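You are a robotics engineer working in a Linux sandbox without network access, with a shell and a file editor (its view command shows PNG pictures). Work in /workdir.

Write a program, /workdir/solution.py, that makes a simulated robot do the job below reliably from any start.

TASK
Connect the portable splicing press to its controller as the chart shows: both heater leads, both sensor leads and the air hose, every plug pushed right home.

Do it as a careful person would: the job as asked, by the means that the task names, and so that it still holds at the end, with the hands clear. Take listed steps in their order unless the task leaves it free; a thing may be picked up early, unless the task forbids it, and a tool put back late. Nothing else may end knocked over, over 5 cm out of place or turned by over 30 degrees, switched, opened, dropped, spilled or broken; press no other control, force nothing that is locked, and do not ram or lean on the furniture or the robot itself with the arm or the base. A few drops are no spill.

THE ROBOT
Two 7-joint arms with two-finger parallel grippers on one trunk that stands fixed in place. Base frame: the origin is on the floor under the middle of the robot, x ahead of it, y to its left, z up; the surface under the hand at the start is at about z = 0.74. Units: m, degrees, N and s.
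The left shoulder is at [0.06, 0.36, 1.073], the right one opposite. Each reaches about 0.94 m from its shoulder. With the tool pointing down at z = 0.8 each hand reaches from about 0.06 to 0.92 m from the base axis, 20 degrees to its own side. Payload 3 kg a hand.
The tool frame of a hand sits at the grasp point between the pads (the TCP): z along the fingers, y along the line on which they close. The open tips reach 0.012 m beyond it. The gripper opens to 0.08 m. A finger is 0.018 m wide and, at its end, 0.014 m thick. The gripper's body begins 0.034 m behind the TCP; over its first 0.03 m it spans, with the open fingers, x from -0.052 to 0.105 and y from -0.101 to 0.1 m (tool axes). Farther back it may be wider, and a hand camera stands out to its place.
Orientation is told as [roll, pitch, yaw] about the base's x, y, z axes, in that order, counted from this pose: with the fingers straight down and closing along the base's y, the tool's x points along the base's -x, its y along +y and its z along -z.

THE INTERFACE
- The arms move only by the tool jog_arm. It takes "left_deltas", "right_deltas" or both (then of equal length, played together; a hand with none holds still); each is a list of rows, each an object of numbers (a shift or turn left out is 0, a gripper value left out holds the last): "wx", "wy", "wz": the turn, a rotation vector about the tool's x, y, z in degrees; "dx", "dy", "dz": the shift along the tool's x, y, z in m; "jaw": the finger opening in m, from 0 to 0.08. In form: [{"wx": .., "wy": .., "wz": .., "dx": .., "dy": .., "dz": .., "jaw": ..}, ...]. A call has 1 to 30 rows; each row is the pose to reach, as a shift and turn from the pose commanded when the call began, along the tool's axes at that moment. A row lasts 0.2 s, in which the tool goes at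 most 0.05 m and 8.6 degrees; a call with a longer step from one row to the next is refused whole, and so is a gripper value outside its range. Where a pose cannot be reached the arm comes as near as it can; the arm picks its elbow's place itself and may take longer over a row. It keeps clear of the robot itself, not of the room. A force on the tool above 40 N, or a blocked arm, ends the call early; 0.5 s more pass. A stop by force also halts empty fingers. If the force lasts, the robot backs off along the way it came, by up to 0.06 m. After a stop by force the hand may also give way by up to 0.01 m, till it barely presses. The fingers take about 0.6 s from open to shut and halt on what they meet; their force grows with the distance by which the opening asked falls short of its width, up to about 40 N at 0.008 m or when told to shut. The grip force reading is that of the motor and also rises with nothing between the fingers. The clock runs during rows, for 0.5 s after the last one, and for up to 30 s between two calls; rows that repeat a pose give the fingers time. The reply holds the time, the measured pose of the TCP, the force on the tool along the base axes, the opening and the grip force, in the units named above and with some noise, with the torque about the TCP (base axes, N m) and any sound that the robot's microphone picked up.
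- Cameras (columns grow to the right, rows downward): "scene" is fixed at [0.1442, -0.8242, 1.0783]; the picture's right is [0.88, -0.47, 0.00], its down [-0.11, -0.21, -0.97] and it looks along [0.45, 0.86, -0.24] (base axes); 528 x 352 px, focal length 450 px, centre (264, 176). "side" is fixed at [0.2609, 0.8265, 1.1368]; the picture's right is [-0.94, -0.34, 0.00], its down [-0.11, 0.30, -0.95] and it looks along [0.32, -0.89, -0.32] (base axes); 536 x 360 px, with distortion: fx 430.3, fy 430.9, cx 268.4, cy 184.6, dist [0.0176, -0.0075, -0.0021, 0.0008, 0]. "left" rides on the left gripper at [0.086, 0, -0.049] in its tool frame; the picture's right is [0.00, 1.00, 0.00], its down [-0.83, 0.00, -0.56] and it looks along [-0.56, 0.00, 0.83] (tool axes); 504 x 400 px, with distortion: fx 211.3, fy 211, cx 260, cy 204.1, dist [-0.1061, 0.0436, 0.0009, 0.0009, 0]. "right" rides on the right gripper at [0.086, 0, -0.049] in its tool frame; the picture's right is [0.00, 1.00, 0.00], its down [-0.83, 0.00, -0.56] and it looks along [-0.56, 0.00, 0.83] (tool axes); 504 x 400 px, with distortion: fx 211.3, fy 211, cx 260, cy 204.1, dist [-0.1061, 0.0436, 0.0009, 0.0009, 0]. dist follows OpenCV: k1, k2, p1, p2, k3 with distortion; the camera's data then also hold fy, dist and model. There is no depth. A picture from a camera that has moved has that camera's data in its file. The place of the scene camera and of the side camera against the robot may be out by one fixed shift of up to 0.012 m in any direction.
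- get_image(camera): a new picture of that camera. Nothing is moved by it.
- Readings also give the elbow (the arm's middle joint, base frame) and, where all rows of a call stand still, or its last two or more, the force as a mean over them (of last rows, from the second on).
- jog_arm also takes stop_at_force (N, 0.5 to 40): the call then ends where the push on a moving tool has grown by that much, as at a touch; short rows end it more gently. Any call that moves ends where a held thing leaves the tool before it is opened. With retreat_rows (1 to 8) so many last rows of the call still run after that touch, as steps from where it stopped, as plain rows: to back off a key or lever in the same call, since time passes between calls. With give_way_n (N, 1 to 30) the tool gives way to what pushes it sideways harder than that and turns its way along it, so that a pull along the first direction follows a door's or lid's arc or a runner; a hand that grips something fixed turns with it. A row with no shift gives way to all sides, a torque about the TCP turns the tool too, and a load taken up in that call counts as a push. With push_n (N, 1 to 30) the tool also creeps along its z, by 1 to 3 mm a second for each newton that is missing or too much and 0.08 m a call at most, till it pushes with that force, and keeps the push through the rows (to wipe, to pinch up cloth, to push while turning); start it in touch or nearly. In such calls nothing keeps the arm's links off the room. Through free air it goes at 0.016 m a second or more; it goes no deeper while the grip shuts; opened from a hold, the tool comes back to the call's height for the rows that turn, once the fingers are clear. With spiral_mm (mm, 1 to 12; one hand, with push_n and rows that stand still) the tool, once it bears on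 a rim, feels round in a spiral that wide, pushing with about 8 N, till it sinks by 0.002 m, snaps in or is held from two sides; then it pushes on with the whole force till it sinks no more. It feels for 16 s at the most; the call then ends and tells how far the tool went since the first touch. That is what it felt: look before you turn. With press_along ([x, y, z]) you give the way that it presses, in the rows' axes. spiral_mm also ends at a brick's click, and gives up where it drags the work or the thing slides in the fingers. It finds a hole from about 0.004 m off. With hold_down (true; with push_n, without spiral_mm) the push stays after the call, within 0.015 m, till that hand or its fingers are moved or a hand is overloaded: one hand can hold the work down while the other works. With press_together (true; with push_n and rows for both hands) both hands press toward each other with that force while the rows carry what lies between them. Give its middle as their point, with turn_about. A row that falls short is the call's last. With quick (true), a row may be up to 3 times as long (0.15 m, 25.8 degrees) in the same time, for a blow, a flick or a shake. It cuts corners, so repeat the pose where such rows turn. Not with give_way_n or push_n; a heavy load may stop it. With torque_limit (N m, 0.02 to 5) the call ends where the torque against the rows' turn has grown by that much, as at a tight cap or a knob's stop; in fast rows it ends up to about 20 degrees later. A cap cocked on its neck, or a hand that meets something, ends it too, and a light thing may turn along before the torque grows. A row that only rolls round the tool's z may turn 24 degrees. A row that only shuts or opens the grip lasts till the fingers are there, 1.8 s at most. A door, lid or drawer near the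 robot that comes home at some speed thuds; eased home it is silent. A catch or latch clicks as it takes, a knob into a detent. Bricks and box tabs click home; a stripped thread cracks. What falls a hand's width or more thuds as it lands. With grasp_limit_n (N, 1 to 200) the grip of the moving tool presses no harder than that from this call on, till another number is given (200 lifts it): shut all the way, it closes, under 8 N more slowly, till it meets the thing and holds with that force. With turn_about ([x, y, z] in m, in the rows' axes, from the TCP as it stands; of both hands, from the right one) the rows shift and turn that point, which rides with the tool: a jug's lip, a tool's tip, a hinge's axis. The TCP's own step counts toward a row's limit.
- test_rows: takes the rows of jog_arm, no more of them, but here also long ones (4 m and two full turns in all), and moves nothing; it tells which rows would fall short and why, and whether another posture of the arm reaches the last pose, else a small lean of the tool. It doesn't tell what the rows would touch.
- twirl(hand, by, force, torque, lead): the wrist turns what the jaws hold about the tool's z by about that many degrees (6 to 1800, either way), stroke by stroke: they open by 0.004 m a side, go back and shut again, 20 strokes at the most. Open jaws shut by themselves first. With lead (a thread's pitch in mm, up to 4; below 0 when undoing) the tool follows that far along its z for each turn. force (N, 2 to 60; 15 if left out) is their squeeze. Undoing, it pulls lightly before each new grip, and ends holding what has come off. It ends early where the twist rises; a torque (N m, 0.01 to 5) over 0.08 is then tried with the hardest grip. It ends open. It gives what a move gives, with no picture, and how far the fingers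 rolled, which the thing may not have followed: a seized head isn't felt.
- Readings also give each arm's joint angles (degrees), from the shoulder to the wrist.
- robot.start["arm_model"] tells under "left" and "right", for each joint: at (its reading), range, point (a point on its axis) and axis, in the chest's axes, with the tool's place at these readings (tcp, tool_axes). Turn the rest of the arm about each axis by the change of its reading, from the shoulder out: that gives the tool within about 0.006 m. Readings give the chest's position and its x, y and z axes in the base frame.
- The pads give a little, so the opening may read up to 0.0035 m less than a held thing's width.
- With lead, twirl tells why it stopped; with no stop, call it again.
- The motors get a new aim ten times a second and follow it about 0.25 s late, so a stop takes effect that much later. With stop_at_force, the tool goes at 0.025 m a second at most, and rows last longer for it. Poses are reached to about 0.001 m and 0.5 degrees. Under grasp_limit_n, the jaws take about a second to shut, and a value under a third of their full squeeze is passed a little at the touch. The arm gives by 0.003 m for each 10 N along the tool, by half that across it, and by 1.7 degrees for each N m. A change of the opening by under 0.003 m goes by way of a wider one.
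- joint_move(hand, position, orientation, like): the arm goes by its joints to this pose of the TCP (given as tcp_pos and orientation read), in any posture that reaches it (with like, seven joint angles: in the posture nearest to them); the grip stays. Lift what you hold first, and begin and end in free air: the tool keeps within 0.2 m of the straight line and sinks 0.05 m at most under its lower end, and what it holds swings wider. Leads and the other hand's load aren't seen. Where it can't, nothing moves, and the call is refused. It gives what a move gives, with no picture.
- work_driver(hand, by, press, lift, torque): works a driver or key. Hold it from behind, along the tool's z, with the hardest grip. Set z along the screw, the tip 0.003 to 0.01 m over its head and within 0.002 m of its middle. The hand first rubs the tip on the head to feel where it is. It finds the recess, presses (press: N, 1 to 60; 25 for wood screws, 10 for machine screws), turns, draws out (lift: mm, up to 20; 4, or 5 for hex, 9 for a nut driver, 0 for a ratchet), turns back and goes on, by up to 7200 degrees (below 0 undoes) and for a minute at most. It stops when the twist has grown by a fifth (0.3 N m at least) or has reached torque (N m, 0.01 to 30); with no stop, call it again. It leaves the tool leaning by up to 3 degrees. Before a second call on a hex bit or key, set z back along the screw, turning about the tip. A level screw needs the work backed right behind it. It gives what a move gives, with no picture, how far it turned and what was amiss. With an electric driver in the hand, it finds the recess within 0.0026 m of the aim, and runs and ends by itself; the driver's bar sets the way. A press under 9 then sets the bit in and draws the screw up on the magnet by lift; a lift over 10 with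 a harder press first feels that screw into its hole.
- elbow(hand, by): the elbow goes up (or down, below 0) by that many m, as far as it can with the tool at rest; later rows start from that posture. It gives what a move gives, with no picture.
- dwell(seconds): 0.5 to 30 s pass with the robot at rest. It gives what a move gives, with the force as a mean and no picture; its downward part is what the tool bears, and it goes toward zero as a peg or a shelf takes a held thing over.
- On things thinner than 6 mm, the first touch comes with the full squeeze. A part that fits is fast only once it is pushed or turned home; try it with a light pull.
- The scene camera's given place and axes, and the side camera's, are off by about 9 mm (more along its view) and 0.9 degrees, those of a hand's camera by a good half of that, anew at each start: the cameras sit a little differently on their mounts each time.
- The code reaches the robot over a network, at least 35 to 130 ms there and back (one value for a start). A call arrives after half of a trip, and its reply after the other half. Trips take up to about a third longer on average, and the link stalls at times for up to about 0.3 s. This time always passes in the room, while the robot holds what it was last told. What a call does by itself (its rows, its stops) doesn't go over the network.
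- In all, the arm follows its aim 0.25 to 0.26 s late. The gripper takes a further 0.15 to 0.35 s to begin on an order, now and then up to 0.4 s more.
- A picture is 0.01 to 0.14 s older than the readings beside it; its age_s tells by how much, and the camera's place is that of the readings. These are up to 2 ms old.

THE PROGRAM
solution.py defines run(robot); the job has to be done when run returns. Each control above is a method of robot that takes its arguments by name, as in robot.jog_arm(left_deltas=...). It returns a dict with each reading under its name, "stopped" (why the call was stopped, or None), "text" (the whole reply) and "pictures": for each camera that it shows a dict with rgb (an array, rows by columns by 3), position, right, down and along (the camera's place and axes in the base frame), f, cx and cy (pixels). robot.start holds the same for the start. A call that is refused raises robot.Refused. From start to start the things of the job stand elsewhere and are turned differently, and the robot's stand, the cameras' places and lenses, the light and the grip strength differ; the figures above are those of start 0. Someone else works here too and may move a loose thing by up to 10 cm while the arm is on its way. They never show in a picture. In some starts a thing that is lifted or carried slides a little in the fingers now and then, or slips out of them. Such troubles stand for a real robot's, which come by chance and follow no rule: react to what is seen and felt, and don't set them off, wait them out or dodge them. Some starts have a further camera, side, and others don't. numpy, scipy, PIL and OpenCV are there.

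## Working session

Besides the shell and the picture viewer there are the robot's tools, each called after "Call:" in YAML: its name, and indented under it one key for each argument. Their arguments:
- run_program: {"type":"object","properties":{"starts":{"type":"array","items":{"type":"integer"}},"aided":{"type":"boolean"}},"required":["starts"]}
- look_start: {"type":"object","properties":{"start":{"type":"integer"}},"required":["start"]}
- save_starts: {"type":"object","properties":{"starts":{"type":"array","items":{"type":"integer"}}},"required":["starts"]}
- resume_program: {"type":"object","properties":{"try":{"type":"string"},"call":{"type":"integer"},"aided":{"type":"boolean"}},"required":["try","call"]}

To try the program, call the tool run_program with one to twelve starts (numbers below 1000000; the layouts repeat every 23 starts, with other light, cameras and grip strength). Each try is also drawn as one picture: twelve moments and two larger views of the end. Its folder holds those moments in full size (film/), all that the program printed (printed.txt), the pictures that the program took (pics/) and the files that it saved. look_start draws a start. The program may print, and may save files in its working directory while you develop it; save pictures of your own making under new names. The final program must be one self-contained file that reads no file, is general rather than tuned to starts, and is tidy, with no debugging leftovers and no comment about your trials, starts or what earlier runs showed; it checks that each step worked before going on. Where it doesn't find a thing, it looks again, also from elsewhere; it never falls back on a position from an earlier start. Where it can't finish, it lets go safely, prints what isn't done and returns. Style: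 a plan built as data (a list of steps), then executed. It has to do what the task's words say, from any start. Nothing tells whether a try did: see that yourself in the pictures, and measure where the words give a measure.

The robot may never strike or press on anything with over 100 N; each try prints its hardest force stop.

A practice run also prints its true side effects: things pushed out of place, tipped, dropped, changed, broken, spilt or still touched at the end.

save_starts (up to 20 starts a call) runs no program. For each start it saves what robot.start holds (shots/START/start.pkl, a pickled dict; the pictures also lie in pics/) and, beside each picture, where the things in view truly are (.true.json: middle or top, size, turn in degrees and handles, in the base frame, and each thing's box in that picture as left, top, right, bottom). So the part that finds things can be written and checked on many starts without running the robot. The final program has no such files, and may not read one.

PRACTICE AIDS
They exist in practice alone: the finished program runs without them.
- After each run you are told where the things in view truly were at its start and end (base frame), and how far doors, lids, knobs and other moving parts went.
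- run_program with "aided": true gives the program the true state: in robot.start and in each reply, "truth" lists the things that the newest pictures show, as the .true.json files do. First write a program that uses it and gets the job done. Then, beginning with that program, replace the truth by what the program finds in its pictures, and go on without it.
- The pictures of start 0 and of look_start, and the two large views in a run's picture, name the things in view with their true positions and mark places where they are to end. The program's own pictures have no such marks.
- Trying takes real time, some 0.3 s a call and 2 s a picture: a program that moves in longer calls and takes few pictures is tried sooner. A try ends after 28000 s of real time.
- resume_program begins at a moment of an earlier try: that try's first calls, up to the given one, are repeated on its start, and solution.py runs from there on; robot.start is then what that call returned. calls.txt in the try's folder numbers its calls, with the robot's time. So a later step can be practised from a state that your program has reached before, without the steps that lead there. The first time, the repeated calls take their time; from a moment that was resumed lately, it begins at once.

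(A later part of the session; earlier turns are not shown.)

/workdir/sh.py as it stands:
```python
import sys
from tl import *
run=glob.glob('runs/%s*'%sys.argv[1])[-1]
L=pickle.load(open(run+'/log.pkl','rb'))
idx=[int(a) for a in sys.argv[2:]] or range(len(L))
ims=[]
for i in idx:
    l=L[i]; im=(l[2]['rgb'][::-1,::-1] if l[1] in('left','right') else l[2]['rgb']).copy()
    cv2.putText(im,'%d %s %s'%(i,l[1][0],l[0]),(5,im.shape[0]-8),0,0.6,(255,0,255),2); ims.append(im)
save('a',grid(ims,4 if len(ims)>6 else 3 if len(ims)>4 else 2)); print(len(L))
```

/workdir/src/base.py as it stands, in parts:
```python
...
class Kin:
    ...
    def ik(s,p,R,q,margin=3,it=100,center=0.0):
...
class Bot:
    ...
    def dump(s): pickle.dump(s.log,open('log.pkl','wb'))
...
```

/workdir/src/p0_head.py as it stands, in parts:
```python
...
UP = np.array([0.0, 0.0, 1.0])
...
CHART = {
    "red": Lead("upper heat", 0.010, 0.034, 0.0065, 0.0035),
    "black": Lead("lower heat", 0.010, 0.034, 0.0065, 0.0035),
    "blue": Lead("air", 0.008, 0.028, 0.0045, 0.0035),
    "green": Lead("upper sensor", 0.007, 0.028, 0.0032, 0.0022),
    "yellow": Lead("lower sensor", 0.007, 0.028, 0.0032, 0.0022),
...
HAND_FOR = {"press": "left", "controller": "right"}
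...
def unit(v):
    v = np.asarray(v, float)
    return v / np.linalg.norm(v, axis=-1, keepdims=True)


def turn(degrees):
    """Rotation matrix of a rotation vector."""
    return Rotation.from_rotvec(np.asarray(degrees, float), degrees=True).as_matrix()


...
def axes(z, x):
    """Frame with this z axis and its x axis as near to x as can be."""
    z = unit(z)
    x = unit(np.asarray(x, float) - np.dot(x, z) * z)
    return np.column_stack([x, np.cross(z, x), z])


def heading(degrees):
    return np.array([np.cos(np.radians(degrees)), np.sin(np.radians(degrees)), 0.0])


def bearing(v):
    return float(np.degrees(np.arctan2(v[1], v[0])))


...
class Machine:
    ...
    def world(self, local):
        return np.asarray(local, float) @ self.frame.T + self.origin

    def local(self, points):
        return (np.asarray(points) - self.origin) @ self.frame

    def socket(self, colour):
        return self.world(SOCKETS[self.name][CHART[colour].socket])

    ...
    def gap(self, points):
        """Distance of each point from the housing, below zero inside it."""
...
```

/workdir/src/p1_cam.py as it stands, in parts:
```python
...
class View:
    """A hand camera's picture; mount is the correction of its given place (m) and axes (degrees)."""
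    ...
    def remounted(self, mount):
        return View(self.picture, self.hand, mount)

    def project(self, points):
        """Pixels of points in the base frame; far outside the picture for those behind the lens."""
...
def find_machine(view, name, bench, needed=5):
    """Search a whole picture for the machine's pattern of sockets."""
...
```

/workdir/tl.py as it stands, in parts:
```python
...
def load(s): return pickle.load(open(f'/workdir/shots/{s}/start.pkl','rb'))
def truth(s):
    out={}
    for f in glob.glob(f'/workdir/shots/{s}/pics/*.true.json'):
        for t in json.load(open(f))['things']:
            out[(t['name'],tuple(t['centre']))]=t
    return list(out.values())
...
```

Call:
run_program:
  starts: [15]
  aided: true

```text
start 15: the program ran to its end; ended at 52 s after 40 calls; force stops 0; side effects: none; picture: runs/008_start15/film.png
truly, at the start (base frame, m): red heater lead middle [0.583, 0.105, 0.744]; red heater plug middle [0.592, 0.402, 0.75], turned -2.0 degrees; red heater plug middle [0.574, -0.191, 0.75], turned 178.0 degrees; black heater lead middle [0.505, 0.117, 0.745]; black heater plug middle [0.515, 0.413, 0.75], turned 179.0 degrees; black heater plug middle [0.512, -0.18, 0.75], turned 3.0 degrees; blue air hose middle [0.676, -0.037, 0.744]; blue air plug middle [0.614, 0.25, 0.748], turned -168.0 degrees; blue air plug middle [0.736, -0.324, 0.75], turned 75.0 degrees; green sensor lead middle [0.532, -0.069, 0.743]; green sensor plug middle [0.519, 0.222, 0.747], turned -6.0 degrees; green sensor plug middle [0.548, -0.36, 0.747], turned -177.0 degrees; yellow sensor lead middle [0.54, 0.024, 0.744]; yellow sensor plug middle [0.539, 0.316, 0.747], turned -178.0 degrees; yellow sensor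 plug middle [0.53, -0.267, 0.747], turned -3.0 degrees; portable splicing press middle [0.757, 0.221, 0.824], turned -88.0 degrees
truly, at the end (base frame, m): red heater lead middle [0.583, 0.105, 0.744]; red heater plug middle [0.592, 0.402, 0.75], turned -2.0 degrees; red heater plug middle [0.574, -0.191, 0.75], turned 178.0 degrees; black heater lead middle [0.505, 0.117, 0.745]; black heater plug middle [0.515, 0.413, 0.75], turned 179.0 degrees; black heater plug middle [0.512, -0.18, 0.75], turned 3.0 degrees; blue air hose middle [0.671, -0.14, 0.744]; blue air plug middle [0.643, 0.138, 0.748], turned -163.0 degrees; blue air plug middle [0.551, -0.37, 0.748], turned -42.0 degrees; green sensor lead middle [0.53, -0.07, 0.743]; green sensor plug middle [0.519, 0.222, 0.747], turned 174.0 degrees; green sensor plug middle [0.519, -0.36, 0.747], turned 114.0 degrees; yellow sensor lead middle [0.54, 0.024, 0.744]; yellow sensor plug middle [0.539, 0.316, 0.747], turned -178.0 degrees; yellow sensor plug middle [0.529, -0.268, 0.747], turned -5.0 degrees; press controller middle [0.75, -0.145, 0.809], turned -95.0 degrees
F [1.3, 1.0, -0.3] w 0.0146 q [-5.1, 43.2, 3.6, 103.6, 24.0, 40.0, -122.9] stop None []
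drag t 21.6 dt 7.1 [0.6355, -0.3451, 0.7626] [-0.2, -18.1, 101.1] F [2.4, 1.0, -0.7] w 0.0149 q [-6.5, 37.0, 5.3, 115.3, 26.0, 34.6, -125.6] stop None []
drag t 23.9 dt 6.4 [0.6061, -0.3438, 0.76] [-0.4, -18.0, 100.9] F [4.0, 1.3, -1.0] w 0.0147 q [-6.1, 34.1, 5.4, 121.5, 29.1, 31.4, -128.3] stop stopped in row 2 (right hand): the force on the tool changed by as much as was asked; the commanded pose now lies on the row's line, as far along as the tool got []
drag t 26.9 dt 10.1 [0.5619, -0.3467, 0.7631] [-0.3, -17.9, 100.9] F [2.3, 1.1, -0.4] w 0.0147 q [-8.1, 29.4, 7.3, 130.3, 31.3, 27.7, -131.3] stop stopped in row 2 (right hand): the force on the tool changed by as much as was asked; the commanded pose now lies on the row's line, as far along as the tool got []
down t 35.7 dt 2.9 [0.7827, -0.252, 0.8577] [-0.1, -0.3, 85.5] F [-0.3, 0.0, 0.6] w 0.0798 q [8.4, 46.6, 0.0, 80.6, 0.3, 52.7, -77.3] stop None []
shut t 37.6 dt 2.4 [0.7855, -0.2539, 0.8584] [-0.1, -0.3, 84.9] F [10.2, -0.6, -0.3] w 0.04 q [8.4, 46.9, -0.1, 79.8, 0.4, 53.1, -76.8] stop None []
lift t 38.8 dt 2.0 [0.7844, -0.2543, 0.8585] [0.0, -0.3, 84.4] F [7.4, -0.4, -7.7] w 0.04 q [8.4, 46.7, -0.2, 80.1, 0.5, 53.2, -76.4] stop None []
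[0.34, -0.61, -0.4] []
lift t 40.0 dt 2.4 [0.7827, -0.2546, 0.8589] [0.1, -0.2, 84.0] F [4.5, -1.0, -14.1] w 0.04 q [8.5, 46.3, -0.2, 80.7, 0.5, 53.0, -76.0] stop None []
[0.25, -0.66, -0.63] []
lift t 41.2 dt 2.5 [0.782, -0.2537, 0.861] [0.1, 0.3, 83.9] F [2.8, 0.1, -24.2] w 0.04 q [8.8, 46.1, -0.5, 80.6, 0.1, 53.4, -75.5] stop None []
[-0.39, -0.07, -0.9] []
lift t 42.4 dt 2.5 [0.7817, -0.2515, 0.8654] [0.1, 0.4, 83.8] F [2.1, 2.9, -25.5] w 0.04 q [9.0, 45.7, -0.5, 80.7, 0.0, 53.7, -75.1] stop None []
[-0.45, -0.11, -0.94] []
lift t 43.6 dt 1.8 [0.7815, -0.2496, 0.8697] [0.0, 0.4, 83.7] F [2.8, 7.5, -28.0] w 0.04 q [9.1, 45.3, -0.5, 80.8, 0.0, 54.0, -74.9] stop None []
[-0.43, -0.21, -1.08] []
lift t 44.8 dt 2.2 [0.7815, -0.2491, 0.8815] [0.2, 0.0, 84.0] F [1.1, 7.9, -28.4] w 0.04 q [8.9, 44.3, -0.2, 80.6, 0.2, 55.3, -75.3] stop None []
[-0.32, -0.11, -0.87] []
lift t 46.0 dt 2.6 [0.7821, -0.2485, 0.8875] [0.2, 0.2, 84.0] F [2.2, 7.3, -28.2] w 0.04 q [8.9, 44.0, -0.2, 80.3, 0.0, 56.0, -75.2] stop None []
[-0.29, -0.24, -0.97] []
set t 48.0 dt 3.7 [0.7872, -0.2593, 0.8666] [-0.1, -0.8, 85.2] F [4.8, -4.1, -16.8] w 0.04 q [7.4, 46.2, 0.5, 79.8, 0.5, 53.7, -77.7] stop None []
```

```bash
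cd /workdir; head -12 runs/008*/printed.txt | cut -c1-220; python sh.py 008
```

```text
watch t 3.4 dt 1.6 [0.5766, -0.1112, 0.8669] [-0.1, -32.2, -37.9] F [-0.7, 1.5, 0.4] w 0.0798 q [35.4, 35.6, 2.4, 111.2, -41.6, 1.3, 40.5] stop None []
over t 6.7 dt 1.9 [0.6355, -0.3264, 0.9559] [0.1, -18.2, 101.6] F [-0.1, 0.5, 0.2] w 0.0401 q [-2.2, 15.0, 1.2, 116.4, 21.5, 54.8, -116.1] stop None []
down t 13.4 dt 1.8 [0.7361, -0.3271, 0.7549] [0.0, -18.3, 101.5] F [-0.5, 0.0, 0.4] w 0.0401 q [-2.5, 51.0, 2.5, 89.4, 22.5, 45.9, -119.1] stop None []
shut t 14.9 dt 1.5 [0.7361, -0.3271, 0.755] [0.0, -18.3, 101.5] F [-0.3, 0.3, 0.6] w 0.0149 q [-2.5, 51.0, 2.5, 89.5, 22.5, 45.9, -119.0] stop None []
out t 16.3 dt 2.7 [0.7377, -0.3454, 0.76] [0.4, -17.9, 101.4] F [-0.7, 0.4, -0.3] w 0.0146 q [-3.6, 50.7, 1.9, 88.8, 21.7, 47.3, -119.6] stop None []
drag t 18.9 dt 7.0 [0.6848, -0.3457, 0.7596] [-0.1, -18.1, 101.2] F [1.3, 1.0, -0.3] w 0.0146 q [-5.1, 43.2, 3.6, 103.6, 24.0, 40.0, -122.9] stop None []
drag t 21.6 dt 7.1 [0.6355, -0.3451, 0.7626] [-0.2, -18.1, 101.1] F [2.4, 1.0, -0.7] w 0.0149 q [-6.5, 37.0, 5.3, 115.3, 26.0, 34.6, -125.6] stop None []
drag t 23.9 dt 6.4 [0.6061, -0.3438, 0.76] [-0.4, -18.0, 100.9] F [4.0, 1.3, -1.0] w 0.0147 q [-6.1, 34.1, 5.4, 121.5, 29.1, 31.4, -128.3] stop stopped in row 2 (right hand): the force on the tool changed by as much as w
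drag t 26.9 dt 10.1 [0.5619, -0.3467, 0.7631] [-0.3, -17.9, 100.9] F [2.3, 1.1, -0.4] w 0.0147 q [-8.1, 29.4, 7.3, 130.3, 31.3, 27.7, -131.3] stop stopped in row 2 (right hand): the force on the tool changed by as much a
down t 35.7 dt 2.9 [0.7827, -0.252, 0.8577] [-0.1, -0.3, 85.5] F [-0.3, 0.0, 0.6] w 0.0798 q [8.4, 46.6, 0.0, 80.6, 0.3, 52.7, -77.3] stop None []
shut t 37.6 dt 2.4 [0.7855, -0.2539, 0.8584] [-0.1, -0.3, 84.9] F [10.2, -0.6, -0.3] w 0.04 q [8.4, 46.9, -0.1, 79.8, 0.4, 53.1, -76.8] stop None []
lift t 38.8 dt 2.0 [0.7844, -0.2543, 0.8585] [0.0, -0.3, 84.4] F [7.4, -0.4, -7.7] w 0.04 q [8.4, 46.7, -0.2, 80.1, 0.5, 53.2, -76.4] stop None []
13
```

View /workdir/v/a.png

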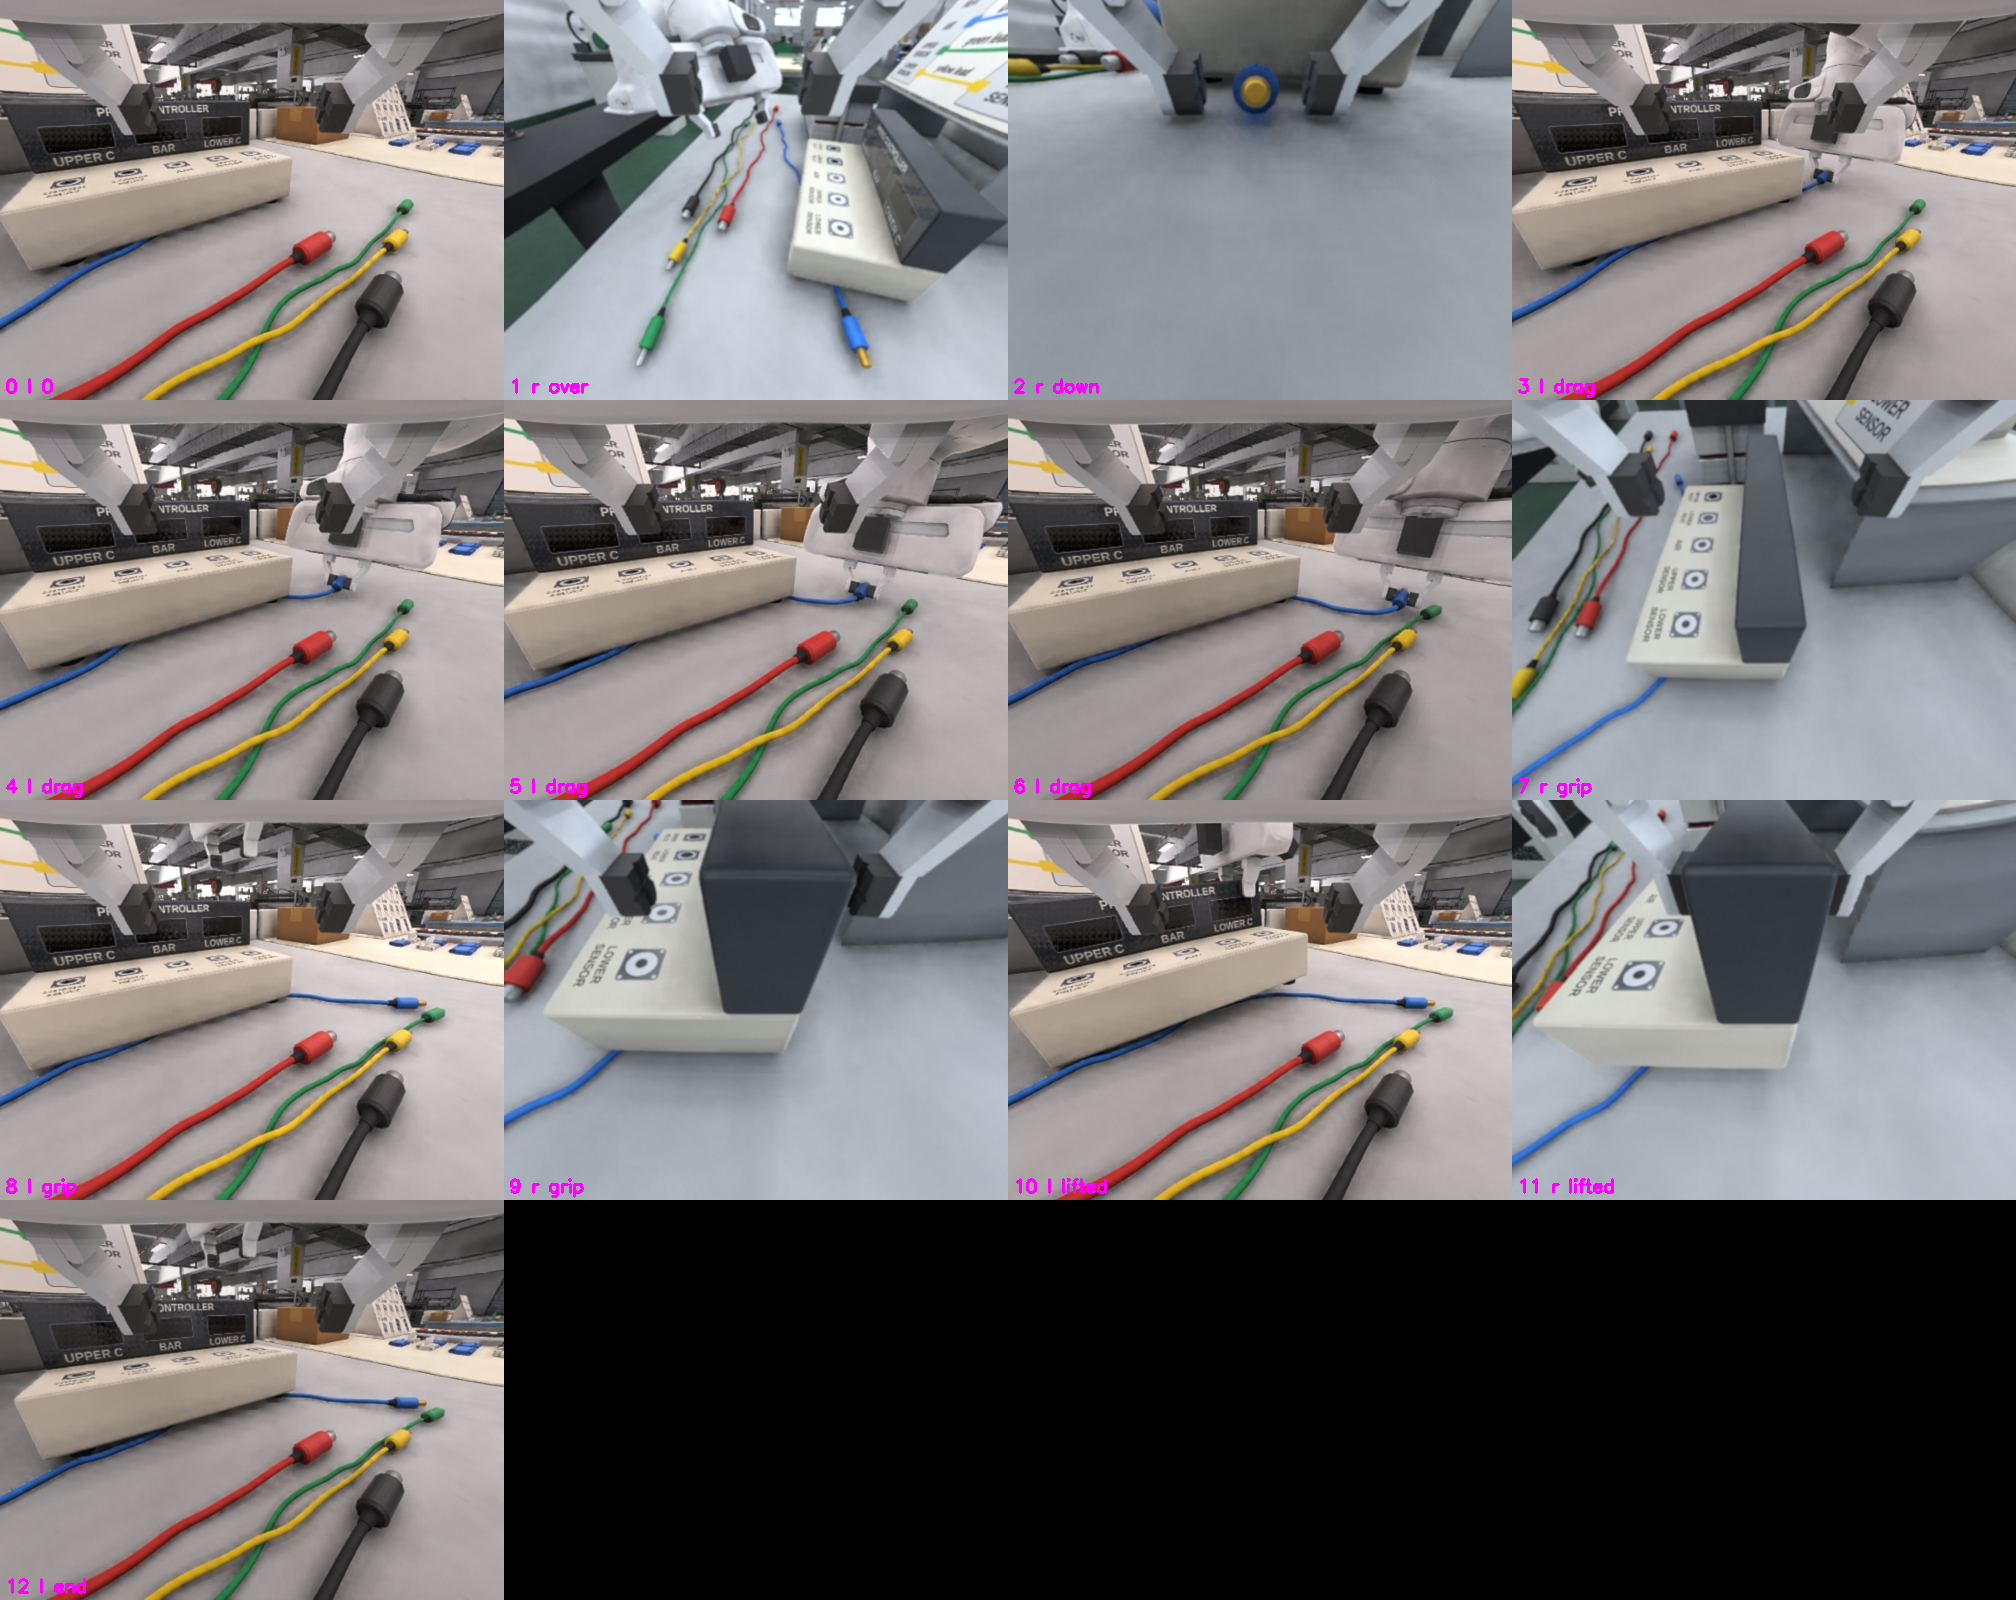

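```bash
cd /workdir; cat > mk_truth.py <<'E'
exec(open('src/p0_head.py').read()+open('src/p1_cam.py').read())
import tl,pickle
ALL={}
for s in range(23):
    d=tl.load(s); TT=tl.truth(s); T={t['name'][:7]:t for t in TT if 'press' in t['name']}
    M={}
    for name,h,k,off in(('press','left','portabl',0.0605),('controller','right','press c',0.022)):
        if k in T:
            yaw=T[k]['yaw']+90; o=np.array(T[k]['centre'])-heading(yaw)*off; o[2]=0.74; M[name]=(o,yaw); continue
        for hh in (h,'left','right'):
            m=find_machine(View(d['pictures'][hh],hh,np.zeros(6)),name,0.74,4)
            if m is not None: M[name]=(np.r_[m.origin[:2],0.74],m.yaw); break
    P={}
    for c in CHART:
        ps=[t for t in TT if t['name'].startswith(c) and 'plug' in t['name']]
        ld=[t for t in TT if t['name'].startswith(c) and 'plug' not in t['name']]
        P[c]=[]
        for t in ps:
            cs=np.array(ld[0]['corners']); e=cs[np.linalg.norm(cs-t['centre'],axis=1).argmin()]
            u=unit(np.array(t['centre'])-e)
            P[c].append((np.array(t['centre']),u))
        P[c].sort(key=lambda p:-p[0][1])
    ALL[s]=(M,P); print(s,list(M),[len(v) for v in P.values()])
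pickle.dump(ALL,open('truth_all.pkl','wb'))
E
python mk_truth.py
cat > a.py <<'E'
exec(open('src/p0_head.py').read())
import pickle
ALL=pickle.load(open('truth_all.pkl','rb'))
for s,(M,P) in ALL.items():
    if len(M)<2: continue
    M={k:Machine(k,*v) for k,v in M.items()}
    o=[]
    for name,i in(('press',0),('controller',-1)):
        for c in ('yellow','black','green','red','blue'):
            if not P[c]: continue
            p,u=P[c][i]; l=M[name].local(p)
            o.append('%s%4.0f%4.0f%5.0f'%(c[0] if c!='black' else 'k',(-l[0]-(0.048 if i else 0))*100,l[1]*100,bearing(u)-M[name].yaw))
        o.append('||')
    print('%2d'%s,' '.join(o))
E
python a.py
```

```text
0 ['press', 'controller'] [2, 2, 2, 2, 2]
1 ['press', 'controller'] [2, 2, 2, 1, 2]
2 ['press', 'controller'] [2, 2, 2, 2, 2]
3 ['press', 'controller'] [2, 2, 2, 2, 2]
4 ['press', 'controller'] [2, 2, 2, 2, 2]
5 ['press', 'controller'] [2, 2, 2, 2, 2]
6 ['press', 'controller'] [2, 2, 2, 2, 2]
7 ['press', 'controller'] [2, 2, 2, 2, 2]
8 ['press', 'controller'] [2, 2, 2, 2, 2]
9 ['press', 'controller'] [2, 2, 2, 2, 2]
10 ['press', 'controller'] [2, 2, 2, 2, 2]
11 ['press', 'controller'] [2, 2, 2, 2, 2]
12 ['press', 'controller'] [2, 2, 2, 2, 2]
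13 ['press', 'controller'] [2, 2, 2, 2, 2]
14 ['press', 'controller'] [2, 2, 2, 2, 2]
15 ['press', 'controller'] [2, 2, 2, 2, 2]
16 ['press', 'controller'] [2, 2, 2, 2, 2]
17 ['press', 'controller'] [2, 2, 2, 2, 2]
18 ['press', 'controller'] [2, 2, 2, 2, 2]
19 ['press', 'controller'] [2, 2, 2, 2, 2]
20 ['press', 'controller'] [2, 2, 2, 2, 2]
21 ['press', 'controller'] [2, 2, 2, 2, 2]
22 ['press', 'controller'] [2, 2, 2, 2, 2]
 0 y  14  -3  110 k  22  16  102 g  23  -5  112 r   7  22  107 b  10  10   95 || y   4 -23  -81 k  17  -4  -91 g  12 -23  -81 r  10   0 -109 b   5 -11  -96 ||
 1 y  15  -6   98 k  21  10  100 g  17 -57  -78 r  16  16  102 b  11   8  100 || y  21 -31  -90 k  18 -15  -76 g  26 -23  -83 r  12  -9  -83 b   8 -18  -83 ||
 2 y   1 -14  -19 k  20  13   89 g  26   0   96 r   7  19   82 b   7  11   89 || y   1 -29  -83 k  21 -12  -97 g  16 -25  -83 r   8  -6  -92 b   5 -14  -92 ||
 3 y   7  -6   31 k  16  19   83 g  24  13   87 r   8  20   83 b   4   1  104 || y  26 -22 -105 k  18  -5 -104 g  25 -10 -100 r  12  -5 -104 b -12 -25  -83 ||
 4 y  16   4  102 k  18  11   90 g  22  21  102 r  10  17   95 b   7   3  107 || y   4 -15  -91 k  18  -9  -85 g  14   2 -104 r   9  -4 -116 b   9 -18 -106 ||
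 5 y  17  12   84 k  17  21   82 g  25   6   87 r   9  20   82 b   9   3   87 || y  12 -21  -76 k  17 -14  -76 g  15 -29  -71 r   9 -12  -76 b  -1 -26  -73 ||
 6 y  16  11   84 k  23  21   91 g  25  14   89 r  11  21   89 b   9   9   94 || y  23 -11  -97 k  14  -1  -72 g  26  -8  -94 r  12  -3  -94 b   5 -15  -89 ||
 7 y  12  14   76 k  16  12   76 g  22   5   78 r   9   8   69 b   3  15   74 || y  14 -14  -89 k  18 -18  -89 g  21 -26  -89 r   5 -19  -89 b   9 -11  -89 ||
 8 y  17   6  103 k  21  15   97 g  28  17   93 r   5  27   85 b   4   7   86 || y  11 -19  -83 k   8 -10  -77 g  22  -9  -83 r   8   1  -90 b   7 -18  -93 ||
 9 y  14  11   96 k  20  21   98 g  22   4  101 r  11  20   95 b   4  19   93 || y  11 -17  -77 k  18  -9  -75 g  22 -26  -82 r  10  -9  -80 b   4  -8  -77 ||
10 y  17  14   84 k  21  14   86 g  26  13   84 r  13  14   86 b   6  12   84 || y  12 -17  -84 k  16 -18  -84 g  22 -19  -87 r   8 -17  -84 b   3 -17  -87 ||
11 y  14   9   82 k  20   5   96 g  19  24   82 r  10  20   85 b   9   3  106 || y  23 -10 -105 k  10 -16  -86 g  27   5 -106 r  15  -1 -101 b  17 -16 -118 ||
12 y  14  10   95 k  16  21   85 g  10  19   90 r  -1  26   85 b   5   5   78 || y   9 -13  -97 k  23  -4  -95 g  12  -5  -92 r   6   0  -95 b  23 -18 -105 ||
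13 y  14   9   82 k  10  21   83 g  19  23   85 r  -2  25   78 b   4  17   77 || y  18 -15  -92 k  14  -4  -92 g  22  -3  -92 r   9   2 -100 b   3  -6  -92 ||
14 y  15  -0   82 k  20  15   89 g  25  18   87 r  12  19   89 b   7  -1   66 || y   4 -28  -83 k  17 -14  -90 g  23 -11  -90 r  10 -10  -90 b  17 -27 -100 ||
15 y  15  10   90 k  17  20   88 g  18   1   83 r  10  19   86 b   8   3  100 || y  13 -15  -90 k  16  -6  -83 g  10 -24  -83 r   9  -7  -88 b  -8 -19  -73 ||
16 y  16   7   78 k  20   8   89 g  24  20   78 r   9  19   76 b   9  -0   90 || y  11 -27  -80 k   6 -27  -76 g  24 -18  -80 r  15 -15 -100 b  -9 -28  -68 ||
17 y  12  18   77 k  16  19   75 g  20  12   75 r  -4  24   69 b   8  12   77 || y  15 -12  -91 k  20 -12  -93 g  24 -20  -94 r  25   5 -144 b  10 -16  -91 ||
18 y   1   1   64 k  16  18   85 g  25  -0   92 r   6  21   75 b  11   5   85 || y   9 -21  -96 k  16  -8  -90 g  18 -26  -81 r  12  -4  -92 b   4 -19  -91 ||
19 y  25   4   84 k  19  16   89 g  22  17   87 r  12  24   93 b   6  11   89 || y  14 -27  -71 k  16 -16  -79 g  21 -15  -74 r   8  -6  -75 b   3 -18  -79 ||
20 y   4   1   84 k  25  21   96 g  30   5   94 r  17  20   96 b  10  10   94 || y   7 -22  -87 k  17  -3  -85 g  24 -18  -87 r   9  -4  -85 b   3 -13  -80 ||
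21 y  12  12   95 k  24  10  102 g  28   3  102 r  16  11  102 b   8   3  105 || y  13  -8 -100 k  19  -8  -93 g  25 -13  -95 r   9  -9  -93 b   3 -18  -91 ||
22 y   6  15   84 k  18  15   91 g  24   7   96 r   9  21   91 b   5   3   98 || y  16  -8 -102 k  21  -9  -95 g  23 -16  -92 r  11  -4  -95 b   2 -22  -90 ||
```

```bash
cd /workdir; cat > a.py <<'E'
exec(open('src/p0_head.py').read())
import pickle
ALL=pickle.load(open('truth_all.pkl','rb'))
def box(lo,hi,step=0.008):
    g=np.stack(np.meshgrid(*[np.linspace(a,b,int(np.ceil((b-a)/step))+1) for a,b in zip(lo,hi)]),-1).reshape(-1,3)
    return g[(np.isclose(g,lo)|np.isclose(g,hi)).sum(1)>=2]
B=np.vstack([box((-.02,-.101,-.05),(.02,.101,-.034)),box((-.026,-.103,-.075),(.026,.103,-.05)),box((-.032,-.104,-.1),(.032,.104,-.075)),box((-.052,-.02,-.08),(-.028,.02,-.044)),box((.075,-.015,-.075),(.1,.015,-.044))])
def grasp(pin,up,th,side):
    t=np.radians(th); pin=np.array(pin); up=np.array(up)
    return axes(pin*np.sin(t)-up*np.cos(t),side*(pin*np.cos(t)+up*np.sin(t)))
for s,(M,P) in ALL.items():
    M={k:Machine(k,*v) for k,v in M.items()}; c=M['controller']; o=[]
    for col in('red','black'):
      for th in (30,42,50):
        res=[]
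        for A in range(-10,70,5):
            R=grasp(-UP,-heading(c.yaw+A),th,1); p=c.socket(col)+UP*0.026
            pts=B@R.T+p
            res.append((min(m.gap(pts).min() for m in M.values()),A))
        ok=[A for g,A in res if g>0.005]
        o.append('%s%d: %2.0f@%3d %8s'%(col[0],th,max(res)[0]*1e3,max(res)[1],'%d..%d'%(ok[0],ok[-1]) if ok else '-'))
    print('%2d'%s,c.local(M['press'].world([0,-.15,0]))[:2].round(3),'%3.0f'%(M['press'].yaw-c.yaw),' | '.join(o))
E
python a.py
```

```text
 0 [-0.067  0.205] -11 r30: 14@ 25   20..35 | r42: 13@ 30   20..30 | r50:  8@ 25   25..30 | b30: 26@  5  -10..35 | b42: 34@  0  -10..30 | b50: 39@  0  -10..30
 1 [-0.103  0.173]  -5 r30:  0@ 40        - | r42: -4@ 40        - | r50: -8@ 40        - | b30: 21@ 15   -5..35 | b42: 25@ 20   -5..30 | b50: 22@ 20   -5..30
 2 [-0.025  0.188]   1 r30: 18@ 20   10..35 | r42: 21@ 25   15..30 | r50: 16@ 25   15..30 | b30: 26@  5  -10..35 | b42: 33@  0  -10..30 | b50: 36@ 10  -10..30
 3 [0.01  0.169]  -7 r30: 26@  5  -10..35 | r42: 31@ 10  -10..30 | r50: 33@ 15   -5..30 | b30: 26@  5  -10..35 | b42: 33@  5  -10..30 | b50: 36@ 10  -10..30
 4 [-0.043  0.206] -11 r30: 17@ 20   15..35 | r42: 19@ 25   15..30 | r50: 15@ 25   20..30 | b30: 26@  5  -10..35 | b42: 34@  0  -10..30 | b50: 39@  0  -10..30
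 5 [-0.073  0.167]  22 r30:  0@ 40        - | r42: -3@ 40        - | r50: -6@ 40        - | b30: 22@ 10    0..35 | b42: 26@ 15    0..30 | b50: 26@ 15    0..30
 6 [-0.03   0.195]  -3 r30: 18@ 20   10..35 | r42: 21@ 25   15..30 | r50: 16@ 25   20..30 | b30: 26@  5  -10..35 | b42: 34@  0  -10..30 | b50: 39@  0  -10..30
 7 [0.001 0.193]  15 r30: 26@  5   -5..35 | r42: 28@ 15    0..30 | r50: 31@ 15    5..30 | b30: 26@  5  -10..35 | b42: 34@  0  -10..30 | b50: 39@  0  -10..30
 8 [-0.042  0.19 ]   4 r30: 14@ 25   20..35 | r42: 13@ 30   25..30 | r50:  8@ 30   25..30 | b30: 26@  5  -10..35 | b42: 34@  0  -10..30 | b50: 37@  5  -10..30
 9 [-0.122  0.161]   7 r30: -2@ 40        - | r42: -6@ 40        - | r50: -9@ 40        - | b30: 22@ 10    0..35 | b42: 25@ 20    0..30 | b50: 25@ 20    0..30
10 [-0.003  0.162]  10 r30: 24@ 10    0..35 | r42: 25@ 20    5..30 | r50: 24@ 20    5..30 | b30: 26@  5  -10..35 | b42: 29@ 10   -5..30 | b50: 33@ 15   -5..30
11 [-0.015  0.209]  -8 r30: 24@ 10    0..35 | r42: 26@ 15    5..30 | r50: 25@ 20    5..30 | b30: 26@  5  -10..35 | b42: 34@  0  -10..30 | b50: 39@  0  -10..30
12 [-0.057  0.188]   0 r30: 10@ 30   30..35 | r42:  5@ 30   30..30 | r50:  0@ 35        - | b30: 26@  5  -10..35 | b42: 33@  5  -10..30 | b50: 36@ 10  -10..30
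13 [-0.041  0.203]   6 r30: 17@ 20   15..35 | r42: 18@ 25   15..30 | r50: 13@ 25   20..30 | b30: 26@  5  -10..35 | b42: 34@  0  -10..30 | b50: 39@  0  -10..30
14 [-0.014  0.163]   3 r30: 21@ 15    5..35 | r42: 21@ 25   10..30 | r50: 16@ 25   15..30 | b30: 24@ 10   -5..35 | b42: 28@ 15   -5..30 | b50: 25@ 20   -5..30
15 [-0.034  0.203]   7 r30: 18@ 20   15..35 | r42: 21@ 25   15..30 | r50: 16@ 25   20..30 | b30: 26@  5  -10..35 | b42: 34@  0  -10..30 | b50: 39@  0  -10..30
16 [-0.032  0.16 ]  22 r30: 14@ 25   20..35 | r42: 13@ 30   25..30 | r50:  7@ 30   30..30 | b30: 20@ 15    5..35 | b42: 22@ 20    0..30 | b50: 18@ 20    0..30
17 [0.   0.17]  12 r30: 24@ 10    0..35 | r42: 28@ 15    0..30 | r50: 25@ 15    5..30 | b30: 26@  5  -10..35 | b42: 31@ 10  -10..30 | b50: 33@ 15  -10..30
18 [-0.034  0.198]   5 r30: 18@ 20   15..35 | r42: 21@ 25   20..30 | r50: 16@ 25   20..30 | b30: 26@  5  -10..35 | b42: 34@  0  -10..30 | b50: 39@  0  -10..30
19 [-0.07   0.157]  12 r30:  0@ 40        - | r42: -3@ 40        - | r50: -7@ 40        - | b30: 18@ 20    5..35 | b42: 21@ 25    5..30 | b50: 17@ 20    5..30
20 [-0.015  0.204]  -1 r30: 22@ 10    5..35 | r42: 25@ 20    5..30 | r50: 25@ 20   10..30 | b30: 26@  5  -10..35 | b42: 34@  0  -10..30 | b50: 39@  0  -10..30
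21 [-0.029  0.205] -15 r30: 19@ 15   10..35 | r42: 21@ 25   15..30 | r50: 16@ 25   15..30 | b30: 26@  5  -10..35 | b42: 34@  0  -10..30 | b50: 39@  0  -10..30
22 [-0.057  0.185]  -6 r30: 10@ 30   30..35 | r42:  5@ 35        - | r50:  0@ 35        - | b30: 26@  5  -10..35 | b42: 31@ 10  -10..30 | b50: 33@ 15  -10..30
```

```bash
cd /workdir; cat > a.py <<'E'
exec(open('src/p0_head.py').read()+open('src/p1_cam.py').read())
import sys; sys.path.insert(0,'src')
import base, tl
CAM_AT=np.array([0.086,0,-0.049]); CAM_AXES=axes([-0.5624,0,0.8269],[0,1,0])
d=tl.load(0); K={h:base.Kin(d,h) for h in('left','right')}
def look(at,az,el,dist,roll):
    z=heading(az)*np.cos(np.radians(el))-UP*np.sin(np.radians(el)); eye=at-z*dist
    C=axes(z,np.cross(UP,heading(az)))@turn([0,0,roll]); R=C@CAM_AXES.T
    return eye-R@CAM_AT,R,eye,C
def ev(name,views,o=(0.72,0.18,0.74)):
    h=HAND_FOR[name]; m=Machine(name,np.array(o),0); S=np.array([m.socket(c) for c in CHART]); V=[]
    for v in views:
        p,R,eye,C=look(S.mean(0),*v)
        pic=dict(d['pictures'][h]); pic.update(position=eye,right=C[:,0],along=C[:,2]); V.append(View(pic,h,np.zeros(6)))
        q,e=K[h].ik(p,R,K[h].at,center=0.1)
        print('  ',v,p.round(2),q.round().astype(int),'%.0e'%e,'px',V[-1].project(S).min(0).round(),V[-1].project(S).max(0).round())
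    def f(x):
        mm=Machine(name,m.origin+x[6:9]*1e-3,x[9]); S=np.array([mm.socket(c) for c in CHART])
        return np.concatenate([v.remounted(np.r_[x[:3]*1e-3,x[3:6]]).project(S).ravel() for v in V])
    J=np.array([(f(e*1e-3)-f(e*0))/1e-3 for e in np.eye(10)]).T
    print(name,(np.sqrt(np.diag(np.linalg.inv(J.T@J)))*0.12).round(2))
ev('press',[(0,45,.36,0),(-35,35,.24,-20),(0,25,.19,0),(35,35,.24,20),(0,50,.22,0)])
ev('press',[(0,45,.36,0),(-35,40,.24,20),(0,25,.19,0),(35,40,.24,-20)])
ev('press',[(0,45,.36,0),(-35,40,.24,-20),(0,25,.19,0),(35,40,.24,20)])
ev('press',[(0,45,.36,0),(-30,40,.22,-35),(0,25,.19,0),(30,40,.22,35)])
o=(0.76,-0.16,0.74)
ev('controller',[(0,45,.36,0),(-45,60,.22,0),(0,35,.18,0),(45,60,.22,0)],o)
ev('controller',[(0,45,.36,0),(-45,70,.22,0),(0,35,.18,0),(60,65,.22,0)],o)
E
python a.py
```

```text
   (0, 45, 0.36, 0) [0.56 0.18 1.05] [ 15  -6   5 132  -5  44  24] 2e-09 px [203. 188.] [323. 229.]
   (-35, 35, 0.24, -20) [0.65 0.25 0.95] [ -2  13  10 125  35  31 -41] 8e-10 px [206. 175.] [360. 246.]
   (0, 25, 0.19, 0) [0.65 0.18 0.91] [ 34  20 -21 130 -38   2  54] 2e-07 px [156. 167.] [377. 265.]
   (35, 35, 0.24, 20) [0.65 0.11 0.95] [ 33  24  -5 106 -29  54  67] 1e-08 px [160. 171.] [332. 246.]
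   (0, 50, 0.22, 0) [0.67 0.18 0.95] [ 14  20   3 112  -4  43  19] 3e-10 px [173. 182.] [364. 245.]
press [0.31 0.46 0.1  0.03 0.03 0.04 0.27 0.27 0.37 0.06]
   (0, 45, 0.36, 0) [0.56 0.18 1.05] [ 15  -6   5 132  -5  44  24] 2e-09 px [203. 188.] [323. 229.]
   (-35, 40, 0.24, 20) [0.64 0.22 0.95] [  9  11   4 131 -15  19 -24] 3e-09 px [207. 142.] [340. 244.]
   (0, 25, 0.19, 0) [0.65 0.18 0.91] [ 34  20 -21 130 -38   2  54] 2e-07 px [156. 167.] [377. 265.]
   (35, 40, 0.24, -20) [0.64 0.14 0.95] [ 37  14 -16 125 -11  22  82] 2e-07 px [207. 115.] [308. 261.]
press [0.15 0.5  0.41 0.05 0.03 0.04 0.19 0.06 0.5  0.06]
   (0, 45, 0.36, 0) [0.56 0.18 1.05] [ 15  -6   5 132  -5  44  24] 2e-09 px [203. 188.] [323. 229.]
   (-35, 40, 0.24, -20) [0.66 0.24 0.95] [  0  15   8 121  27  37 -32] 3e-10 px [204. 175.] [361. 244.]
   (0, 25, 0.19, 0) [0.65 0.18 0.91] [ 34  20 -21 130 -38   2  54] 2e-07 px [156. 167.] [377. 265.]
   (35, 40, 0.24, 20) [0.66 0.12 0.95] [ 29  25  -3 103 -23  57  60] 7e-09 px [162. 170.] [334. 244.]
press [0.31 0.54 0.11 0.03 0.03 0.04 0.3  0.28 0.45 0.06]
   (0, 45, 0.36, 0) [0.56 0.18 1.05] [ 15  -6   5 132  -5  44  24] 2e-09 px [203. 188.] [323. 229.]
   (-30, 40, 0.22, -35) [0.67 0.24 0.94] [ -2  18  10 119  38  38 -26] 2e-10 px [205. 168.] [366. 244.]
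   (0, 25, 0.19, 0) [0.65 0.18 0.91] [ 34  20 -21 130 -38   2  54] 2e-07 px [156. 167.] [377. 265.]
   (30, 40, 0.22, 35) [0.67 0.12 0.94] [ 29  30  -1  98 -31  63  48] 3e-09 px [149. 174.] [343. 243.]
press [0.18 0.22 0.16 0.03 0.03 0.04 0.23 0.13 0.11 0.06]
   (0, 45, 0.36, 0) [ 0.6  -0.16  1.02] [  9   3  12 125  -7  42  26] 1e-09 px [200. 204.] [321. 204.]
   (-45, 60, 0.22, 0) [ 0.74 -0.14  0.94] [13 39  5 82  1 62 62] 5e-09 px [200. 133.] [343. 256.]
   (0, 35, 0.18, 0) [ 0.71 -0.16  0.89] [ 13  30   4 112 -22  20  36] 7e-09 px [142. 204.] [379. 204.]
   (45, 60, 0.22, 0) [ 0.74 -0.18  0.94] [ 10  38   8  83  -7  63 -26] 4e-10 px [178. 133.] [320. 256.]
controller [0.14 0.19 0.16 0.03 0.03 0.07 0.05 0.06 0.18 0.08]
   (0, 45, 0.36, 0) [ 0.6  -0.16  1.02] [  9   3  12 125  -7  42  26] 1e-09 px [200. 204.] [321. 204.]
   (-45, 70, 0.22, 0) [ 0.76 -0.16  0.94] [10 45  5 70  9 73 55] 8e-09 px [198. 131.] [338. 263.]
   (0, 35, 0.18, 0) [ 0.71 -0.16  0.89] [ 13  30   4 112 -22  20  36] 7e-09 px [142. 204.] [379. 204.]
   (60, 65, 0.22, 0) [ 0.75 -0.17  0.94] [ 11  42   8  75 -12  71 -38] 2e-09 px [201. 112.] [302. 270.]
controller [0.14 0.16 0.14 0.03 0.03 0.07 0.05 0.05 0.13 0.08]
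```

```bash
cd /workdir; grep -n -i "spiral\|snap\|pop" runs/00[67]*/printed.txt | cut -c1-700; sed -n 25,62p runs/007*/printed.txt | cut -c1-200; python -c "
import tl; print(tl.load(0)['text'])"
```

```text
runs/006_start0/printed.txt:23:[  0.1   0.1 -11.8] [0.1, -0.5, 6.2] [0.02, -0.06, 0.01] None ['heard: snap']
runs/006_start0/printed.txt:30:[-0.1  0.2 -2.3] [2.1, 0.5, 0.4] [0.01, -0.07, -0.02] None ['heard: pop']
runs/006_start0/printed.txt:44:[  0.3   0.4 -10.8] [-0.2, -3.4, 6.9] [-0.07, -0.09, -0.05] None ['heard: snap']
runs/006_start0/printed.txt:54:[ 0.1  0.8 -0.9] [0.8, -3.8, 0.1] [-0.08, -0.02, -0.02] None ['heard: pop']
runs/007_start0/printed.txt:20:spiral 40.0 4.141263484954834 [15.6 21.6 -1.5] [0.6, -0.1, -1.2] None ['the left tool went since the first touch: [-0.0019, 0.0157, 0.0013]', 'stops so far: 1, the hardest at 40 N']
runs/007_start0/printed.txt:40:[-12.9   0.7  -0.2] [-11.9, -0.5, 2.4] [0.0, -0.03, -0.04] None ['heard: snap', 'stops so far: 4, the hardest at 41 N']
runs/007_start0/printed.txt:51:[-2.3  1.1 -0.1] [-0.1, 0.8, -1.4] None ['heard: pop', 'stops so far: 4, the hardest at 41 N']
runs/007_start0/printed.txt:55:spiral 100.4 8.71092438697815 [-13.7   0.7   0.1] [-1.4, -0.6, -0.7] stopped in row 3 (left hand): it sank and bears again, or is held from two sides; the commanded pose is now the measured one ['the left tool went since the first touch: [0.0124, -0.0035, -0.0012]', 'heard: snap', 'stops so far: 4, the hardest at 41 N', 'stopped in row 3 (left hand): it sank and bears again, or is held from two sides; the commanded pose is now the measured one']
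runs/007_start0/printed.txt:90:spiral 168.2 11.299478769302368 [-76.5   2.2   2.5] [0.6, -0.2, 0.2] None ['stops so far: 9, the hardest at 41 N']
down t 53.2 dt 0.8 [0.4883, 0.3415, 0.7551] [0.1, -29.7, 92.1] F [0.6, -0.4, 0.0] w 0.0353 q [70.4, 44.2, -49.5, 142.8, 16.9, 21.5, 101.5] stop None []
shut t 54.5 dt 1.2 [0.4878, 0.3419, 0.7553] [0.0, -30.0, 91.9] F [-0.9, 0.9, 0.0] w 0.0188 q [70.7, 44.4, -49.6, 143.0, 16.8, 21.1, 101.6] stop None []
up t 55.7 dt 2.4 [0.4875, 0.3405, 0.8547] [0.0, -30.0, 91.9] F [-0.8, -0.7, -1.1] w 0.0188 q [89.9, 34.9, -72.5, 147.0, 9.2, 32.7, 101.4] stop None []
hover t 58.9 dt 4.7 [0.5928, 0.229, 0.8418] [0.1, -30.2, -10.0] F [-0.1, -0.5, -0.8] w 0.0188 q [37.2, 26.5, -30.8, 140.0, -40.7, -18.2, 45.2] stop None []
watch t 60.4 dt 2.2 [0.5975, 0.0719, 0.8723] [0.6, -55.9, 57.9] F [0.0, 0.0, -0.2] w 0.0799 q [45.2, 33.2, -6.6, 108.1, 131.5, 23.9, -141.5] stop stopped in row 4 (right hand): the force on the tool p
[-0.1  0.  -0.1]
[ 1.1  0.6 -0.4] [-0.5, 0.7, 0.0] [0.01, 0.04, 0.04] None ['stops so far: 4, the hardest at 41 N']
[-1.7  0.7 -0.4] [0.1, -0.2, -0.4] [0.03, -0.05, -0.01] None ['stops so far: 4, the hardest at 41 N']
[-3.2  0.4  0. ] [-1.4, -1.9, -0.4] [-0.03, -0.02, -0.06] None ['stops so far: 4, the hardest at 41 N']
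[-4.1  0.8  0.2] [-2.6, -1.4, 0.6] [-0.01, 0.01, -0.02] None ['stops so far: 4, the hardest at 41 N']
[-6.1  0.7  0.3] [-3.7, -0.9, 1.0] [-0.02, -0.01, -0.06] None ['stops so far: 4, the hardest at 41 N']
[-7.2  0.4 -0. ] [-6.5, -1.7, 1.7] [-0.02, -0.07, -0.12] None ['stops so far: 4, the hardest at 41 N']
[-8.1  0.6 -0.1] [-8.7, -0.9, 1.5] [0.03, -0.03, -0.07] None ['stops so far: 4, the hardest at 41 N']
[-9.   0.7  0. ] [-13.1, 0.7, 2.7] [-0.02, -0.08, -0.05] None ['stops so far: 4, the hardest at 41 N']
[-11.6   0.4  -0.1] [-12.1, 2.3, 2.7] [0.0, -0.05, -0.03] None ['stops so far: 4, the hardest at 41 N']
[-12.9   0.7  -0.2] [-11.9, -0.5, 2.4] [0.0, -0.03, -0.04] None ['heard: snap', 'stops so far: 4, the hardest at 41 N']
[-13.8   0.7  -0.1] [-16.8, 1.8, 4.6] [-0.03, -0.02, -0.08] None ['stops so far: 4, the hardest at 41 N']
[-13.8   0.7  -0.2] [-20.6, 3.2, 4.9] [-0.02, -0.02, -0.08] None ['stops so far: 4, the hardest at 41 N']
[-13.9   0.8  -0.3] [-27.5, 4.7, 6.8] [-0.04, 0.0, -0.07] None ['stops so far: 4, the hardest at 41 N']
pull
[-13.9   0.8  -0.2] [-18.1, 2.4, 5.8] None ['stops so far: 4, the hardest at 41 N']
[-13.9   0.7  -0.3] [-9.7, -0.7, 2.8] None ['stops so far: 4, the hardest at 41 N']
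[-13.8   0.8  -0.2] [-0.2, -0.9, 0.6] None ['stops so far: 4, the hardest at 41 N']
[-13.7   0.8  -0.1] [8.2, -0.6, -0.8] None ['stops so far: 4, the hardest at 41 N']
[-12.1   0.8  -0. ] [11.3, -2.8, -1.9] None ['stops so far: 4, the hardest at 41 N']
[-7.2  0.7 -0.2] [4.2, -0.7, 0.0] None ['stops so far: 4, the hardest at 41 N']
[-2.3  1.1 -0.1] [-0.1, 0.8, -1.4] None ['heard: pop', 'stops so far: 4, the hardest at 41 N']
[ 1.   0.8 -0.1] [0.5, 0.0, -0.5] None ['stops so far: 4, the hardest at 41 N']
[ 3.4  0.7 -0.3] [-0.3, 0.0, -0.6] None ['stops so far: 4, the hardest at 41 N']
[3.7 2.3 1.3]
spiral 100.4 8.71092438697815 [-13.7   0.7   0.1] [-1.4, -0.6, -0.7] stopped in row 3 (left hand): it sank and bears again, or is held from two sides; the commanded pose is now the measured one ['the 
['stops so far: 4, the hardest at 41 N']
['stops so far: 4, the hardest at 41 N']
over t 108.4 dt 2.2 [0.6007, 0.2656, 0.875] [-0.1, -30.0, 82.1] F [-0.2, -0.4, -0.8] w 0.0349 q [49.8, 24.4, -34.0, 123.9, -23.9, 43.4, 118.4] stop None []
[ 5.3 -1.2 87.3]
down t 114.0 dt 1.6 [0.6035, 0.2632, 0.8435] [-9.5, -27.3, 85.8] F [-0.9, -0.2, -1.2] w 0.0349 q [61.7, 31.6, -46.0, 129.3, -14.9, 26.3, 117.4] stop stopped in row 5 (left hand): the force on the tool
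shut t 115.4 dt 1.1 [0.6047, 0.2618, 0.85] [-10.7, -26.5, 86.7] F [-0.5, 0.2, -0.8] w 0.0002 q [62.2, 30.6, -46.7, 129.8, -15.1, 25.7, 118.0] stop None []
up t 116.4 dt 1.4 [0.5997, 0.264, 0.862] [-3.3, -28.9, 83.2] F [-7.0, 1.3, 14.0] w 0.0002 q [66.3, 32.1, -50.2, 126.8, -8.3, 35.2, 109.3] stop None []
time: 0.0
left_tcp_pos: [0.6402, 0.1917, 1.0262]
left_orientation: [0.0, 0.0, 0.0]
left_ft_force: [0.8, 0.1, -0.9]
left_moment: [-0.01, -0.01, 0.04]
left_gripper_width: 0.0799
left_grip_force: 0.1
left_joint angles: [12.8, 12.0, 3.6, 109.8, -0.9, 58.3, 16.8]
left_elbow: [0.2035, 0.3224, 1.3645]
right_tcp_pos: [0.4812, -0.2232, 1.0992]
right_orientation: [0.0, 0.0, 0.0]
right_ft_force: [0.0, 0.4, 0.3]
right_moment: [0.03, 0.01, -0.01]
right_gripper_width: 0.0801
right_grip_force: 0.0
right_joint angles: [9.3, -19.5, 8.0, 135.0, 3.0, 64.4, 15.6]
right_elbow: [0.0292, -0.349, 1.3964]
chest position: [0.0002, -0.0, 1.0732]
chest axes: [[1.0, 0.0, 0.0], [0.0, 1.0, 0.0], [0.0, 0.0, 1.0]]
```

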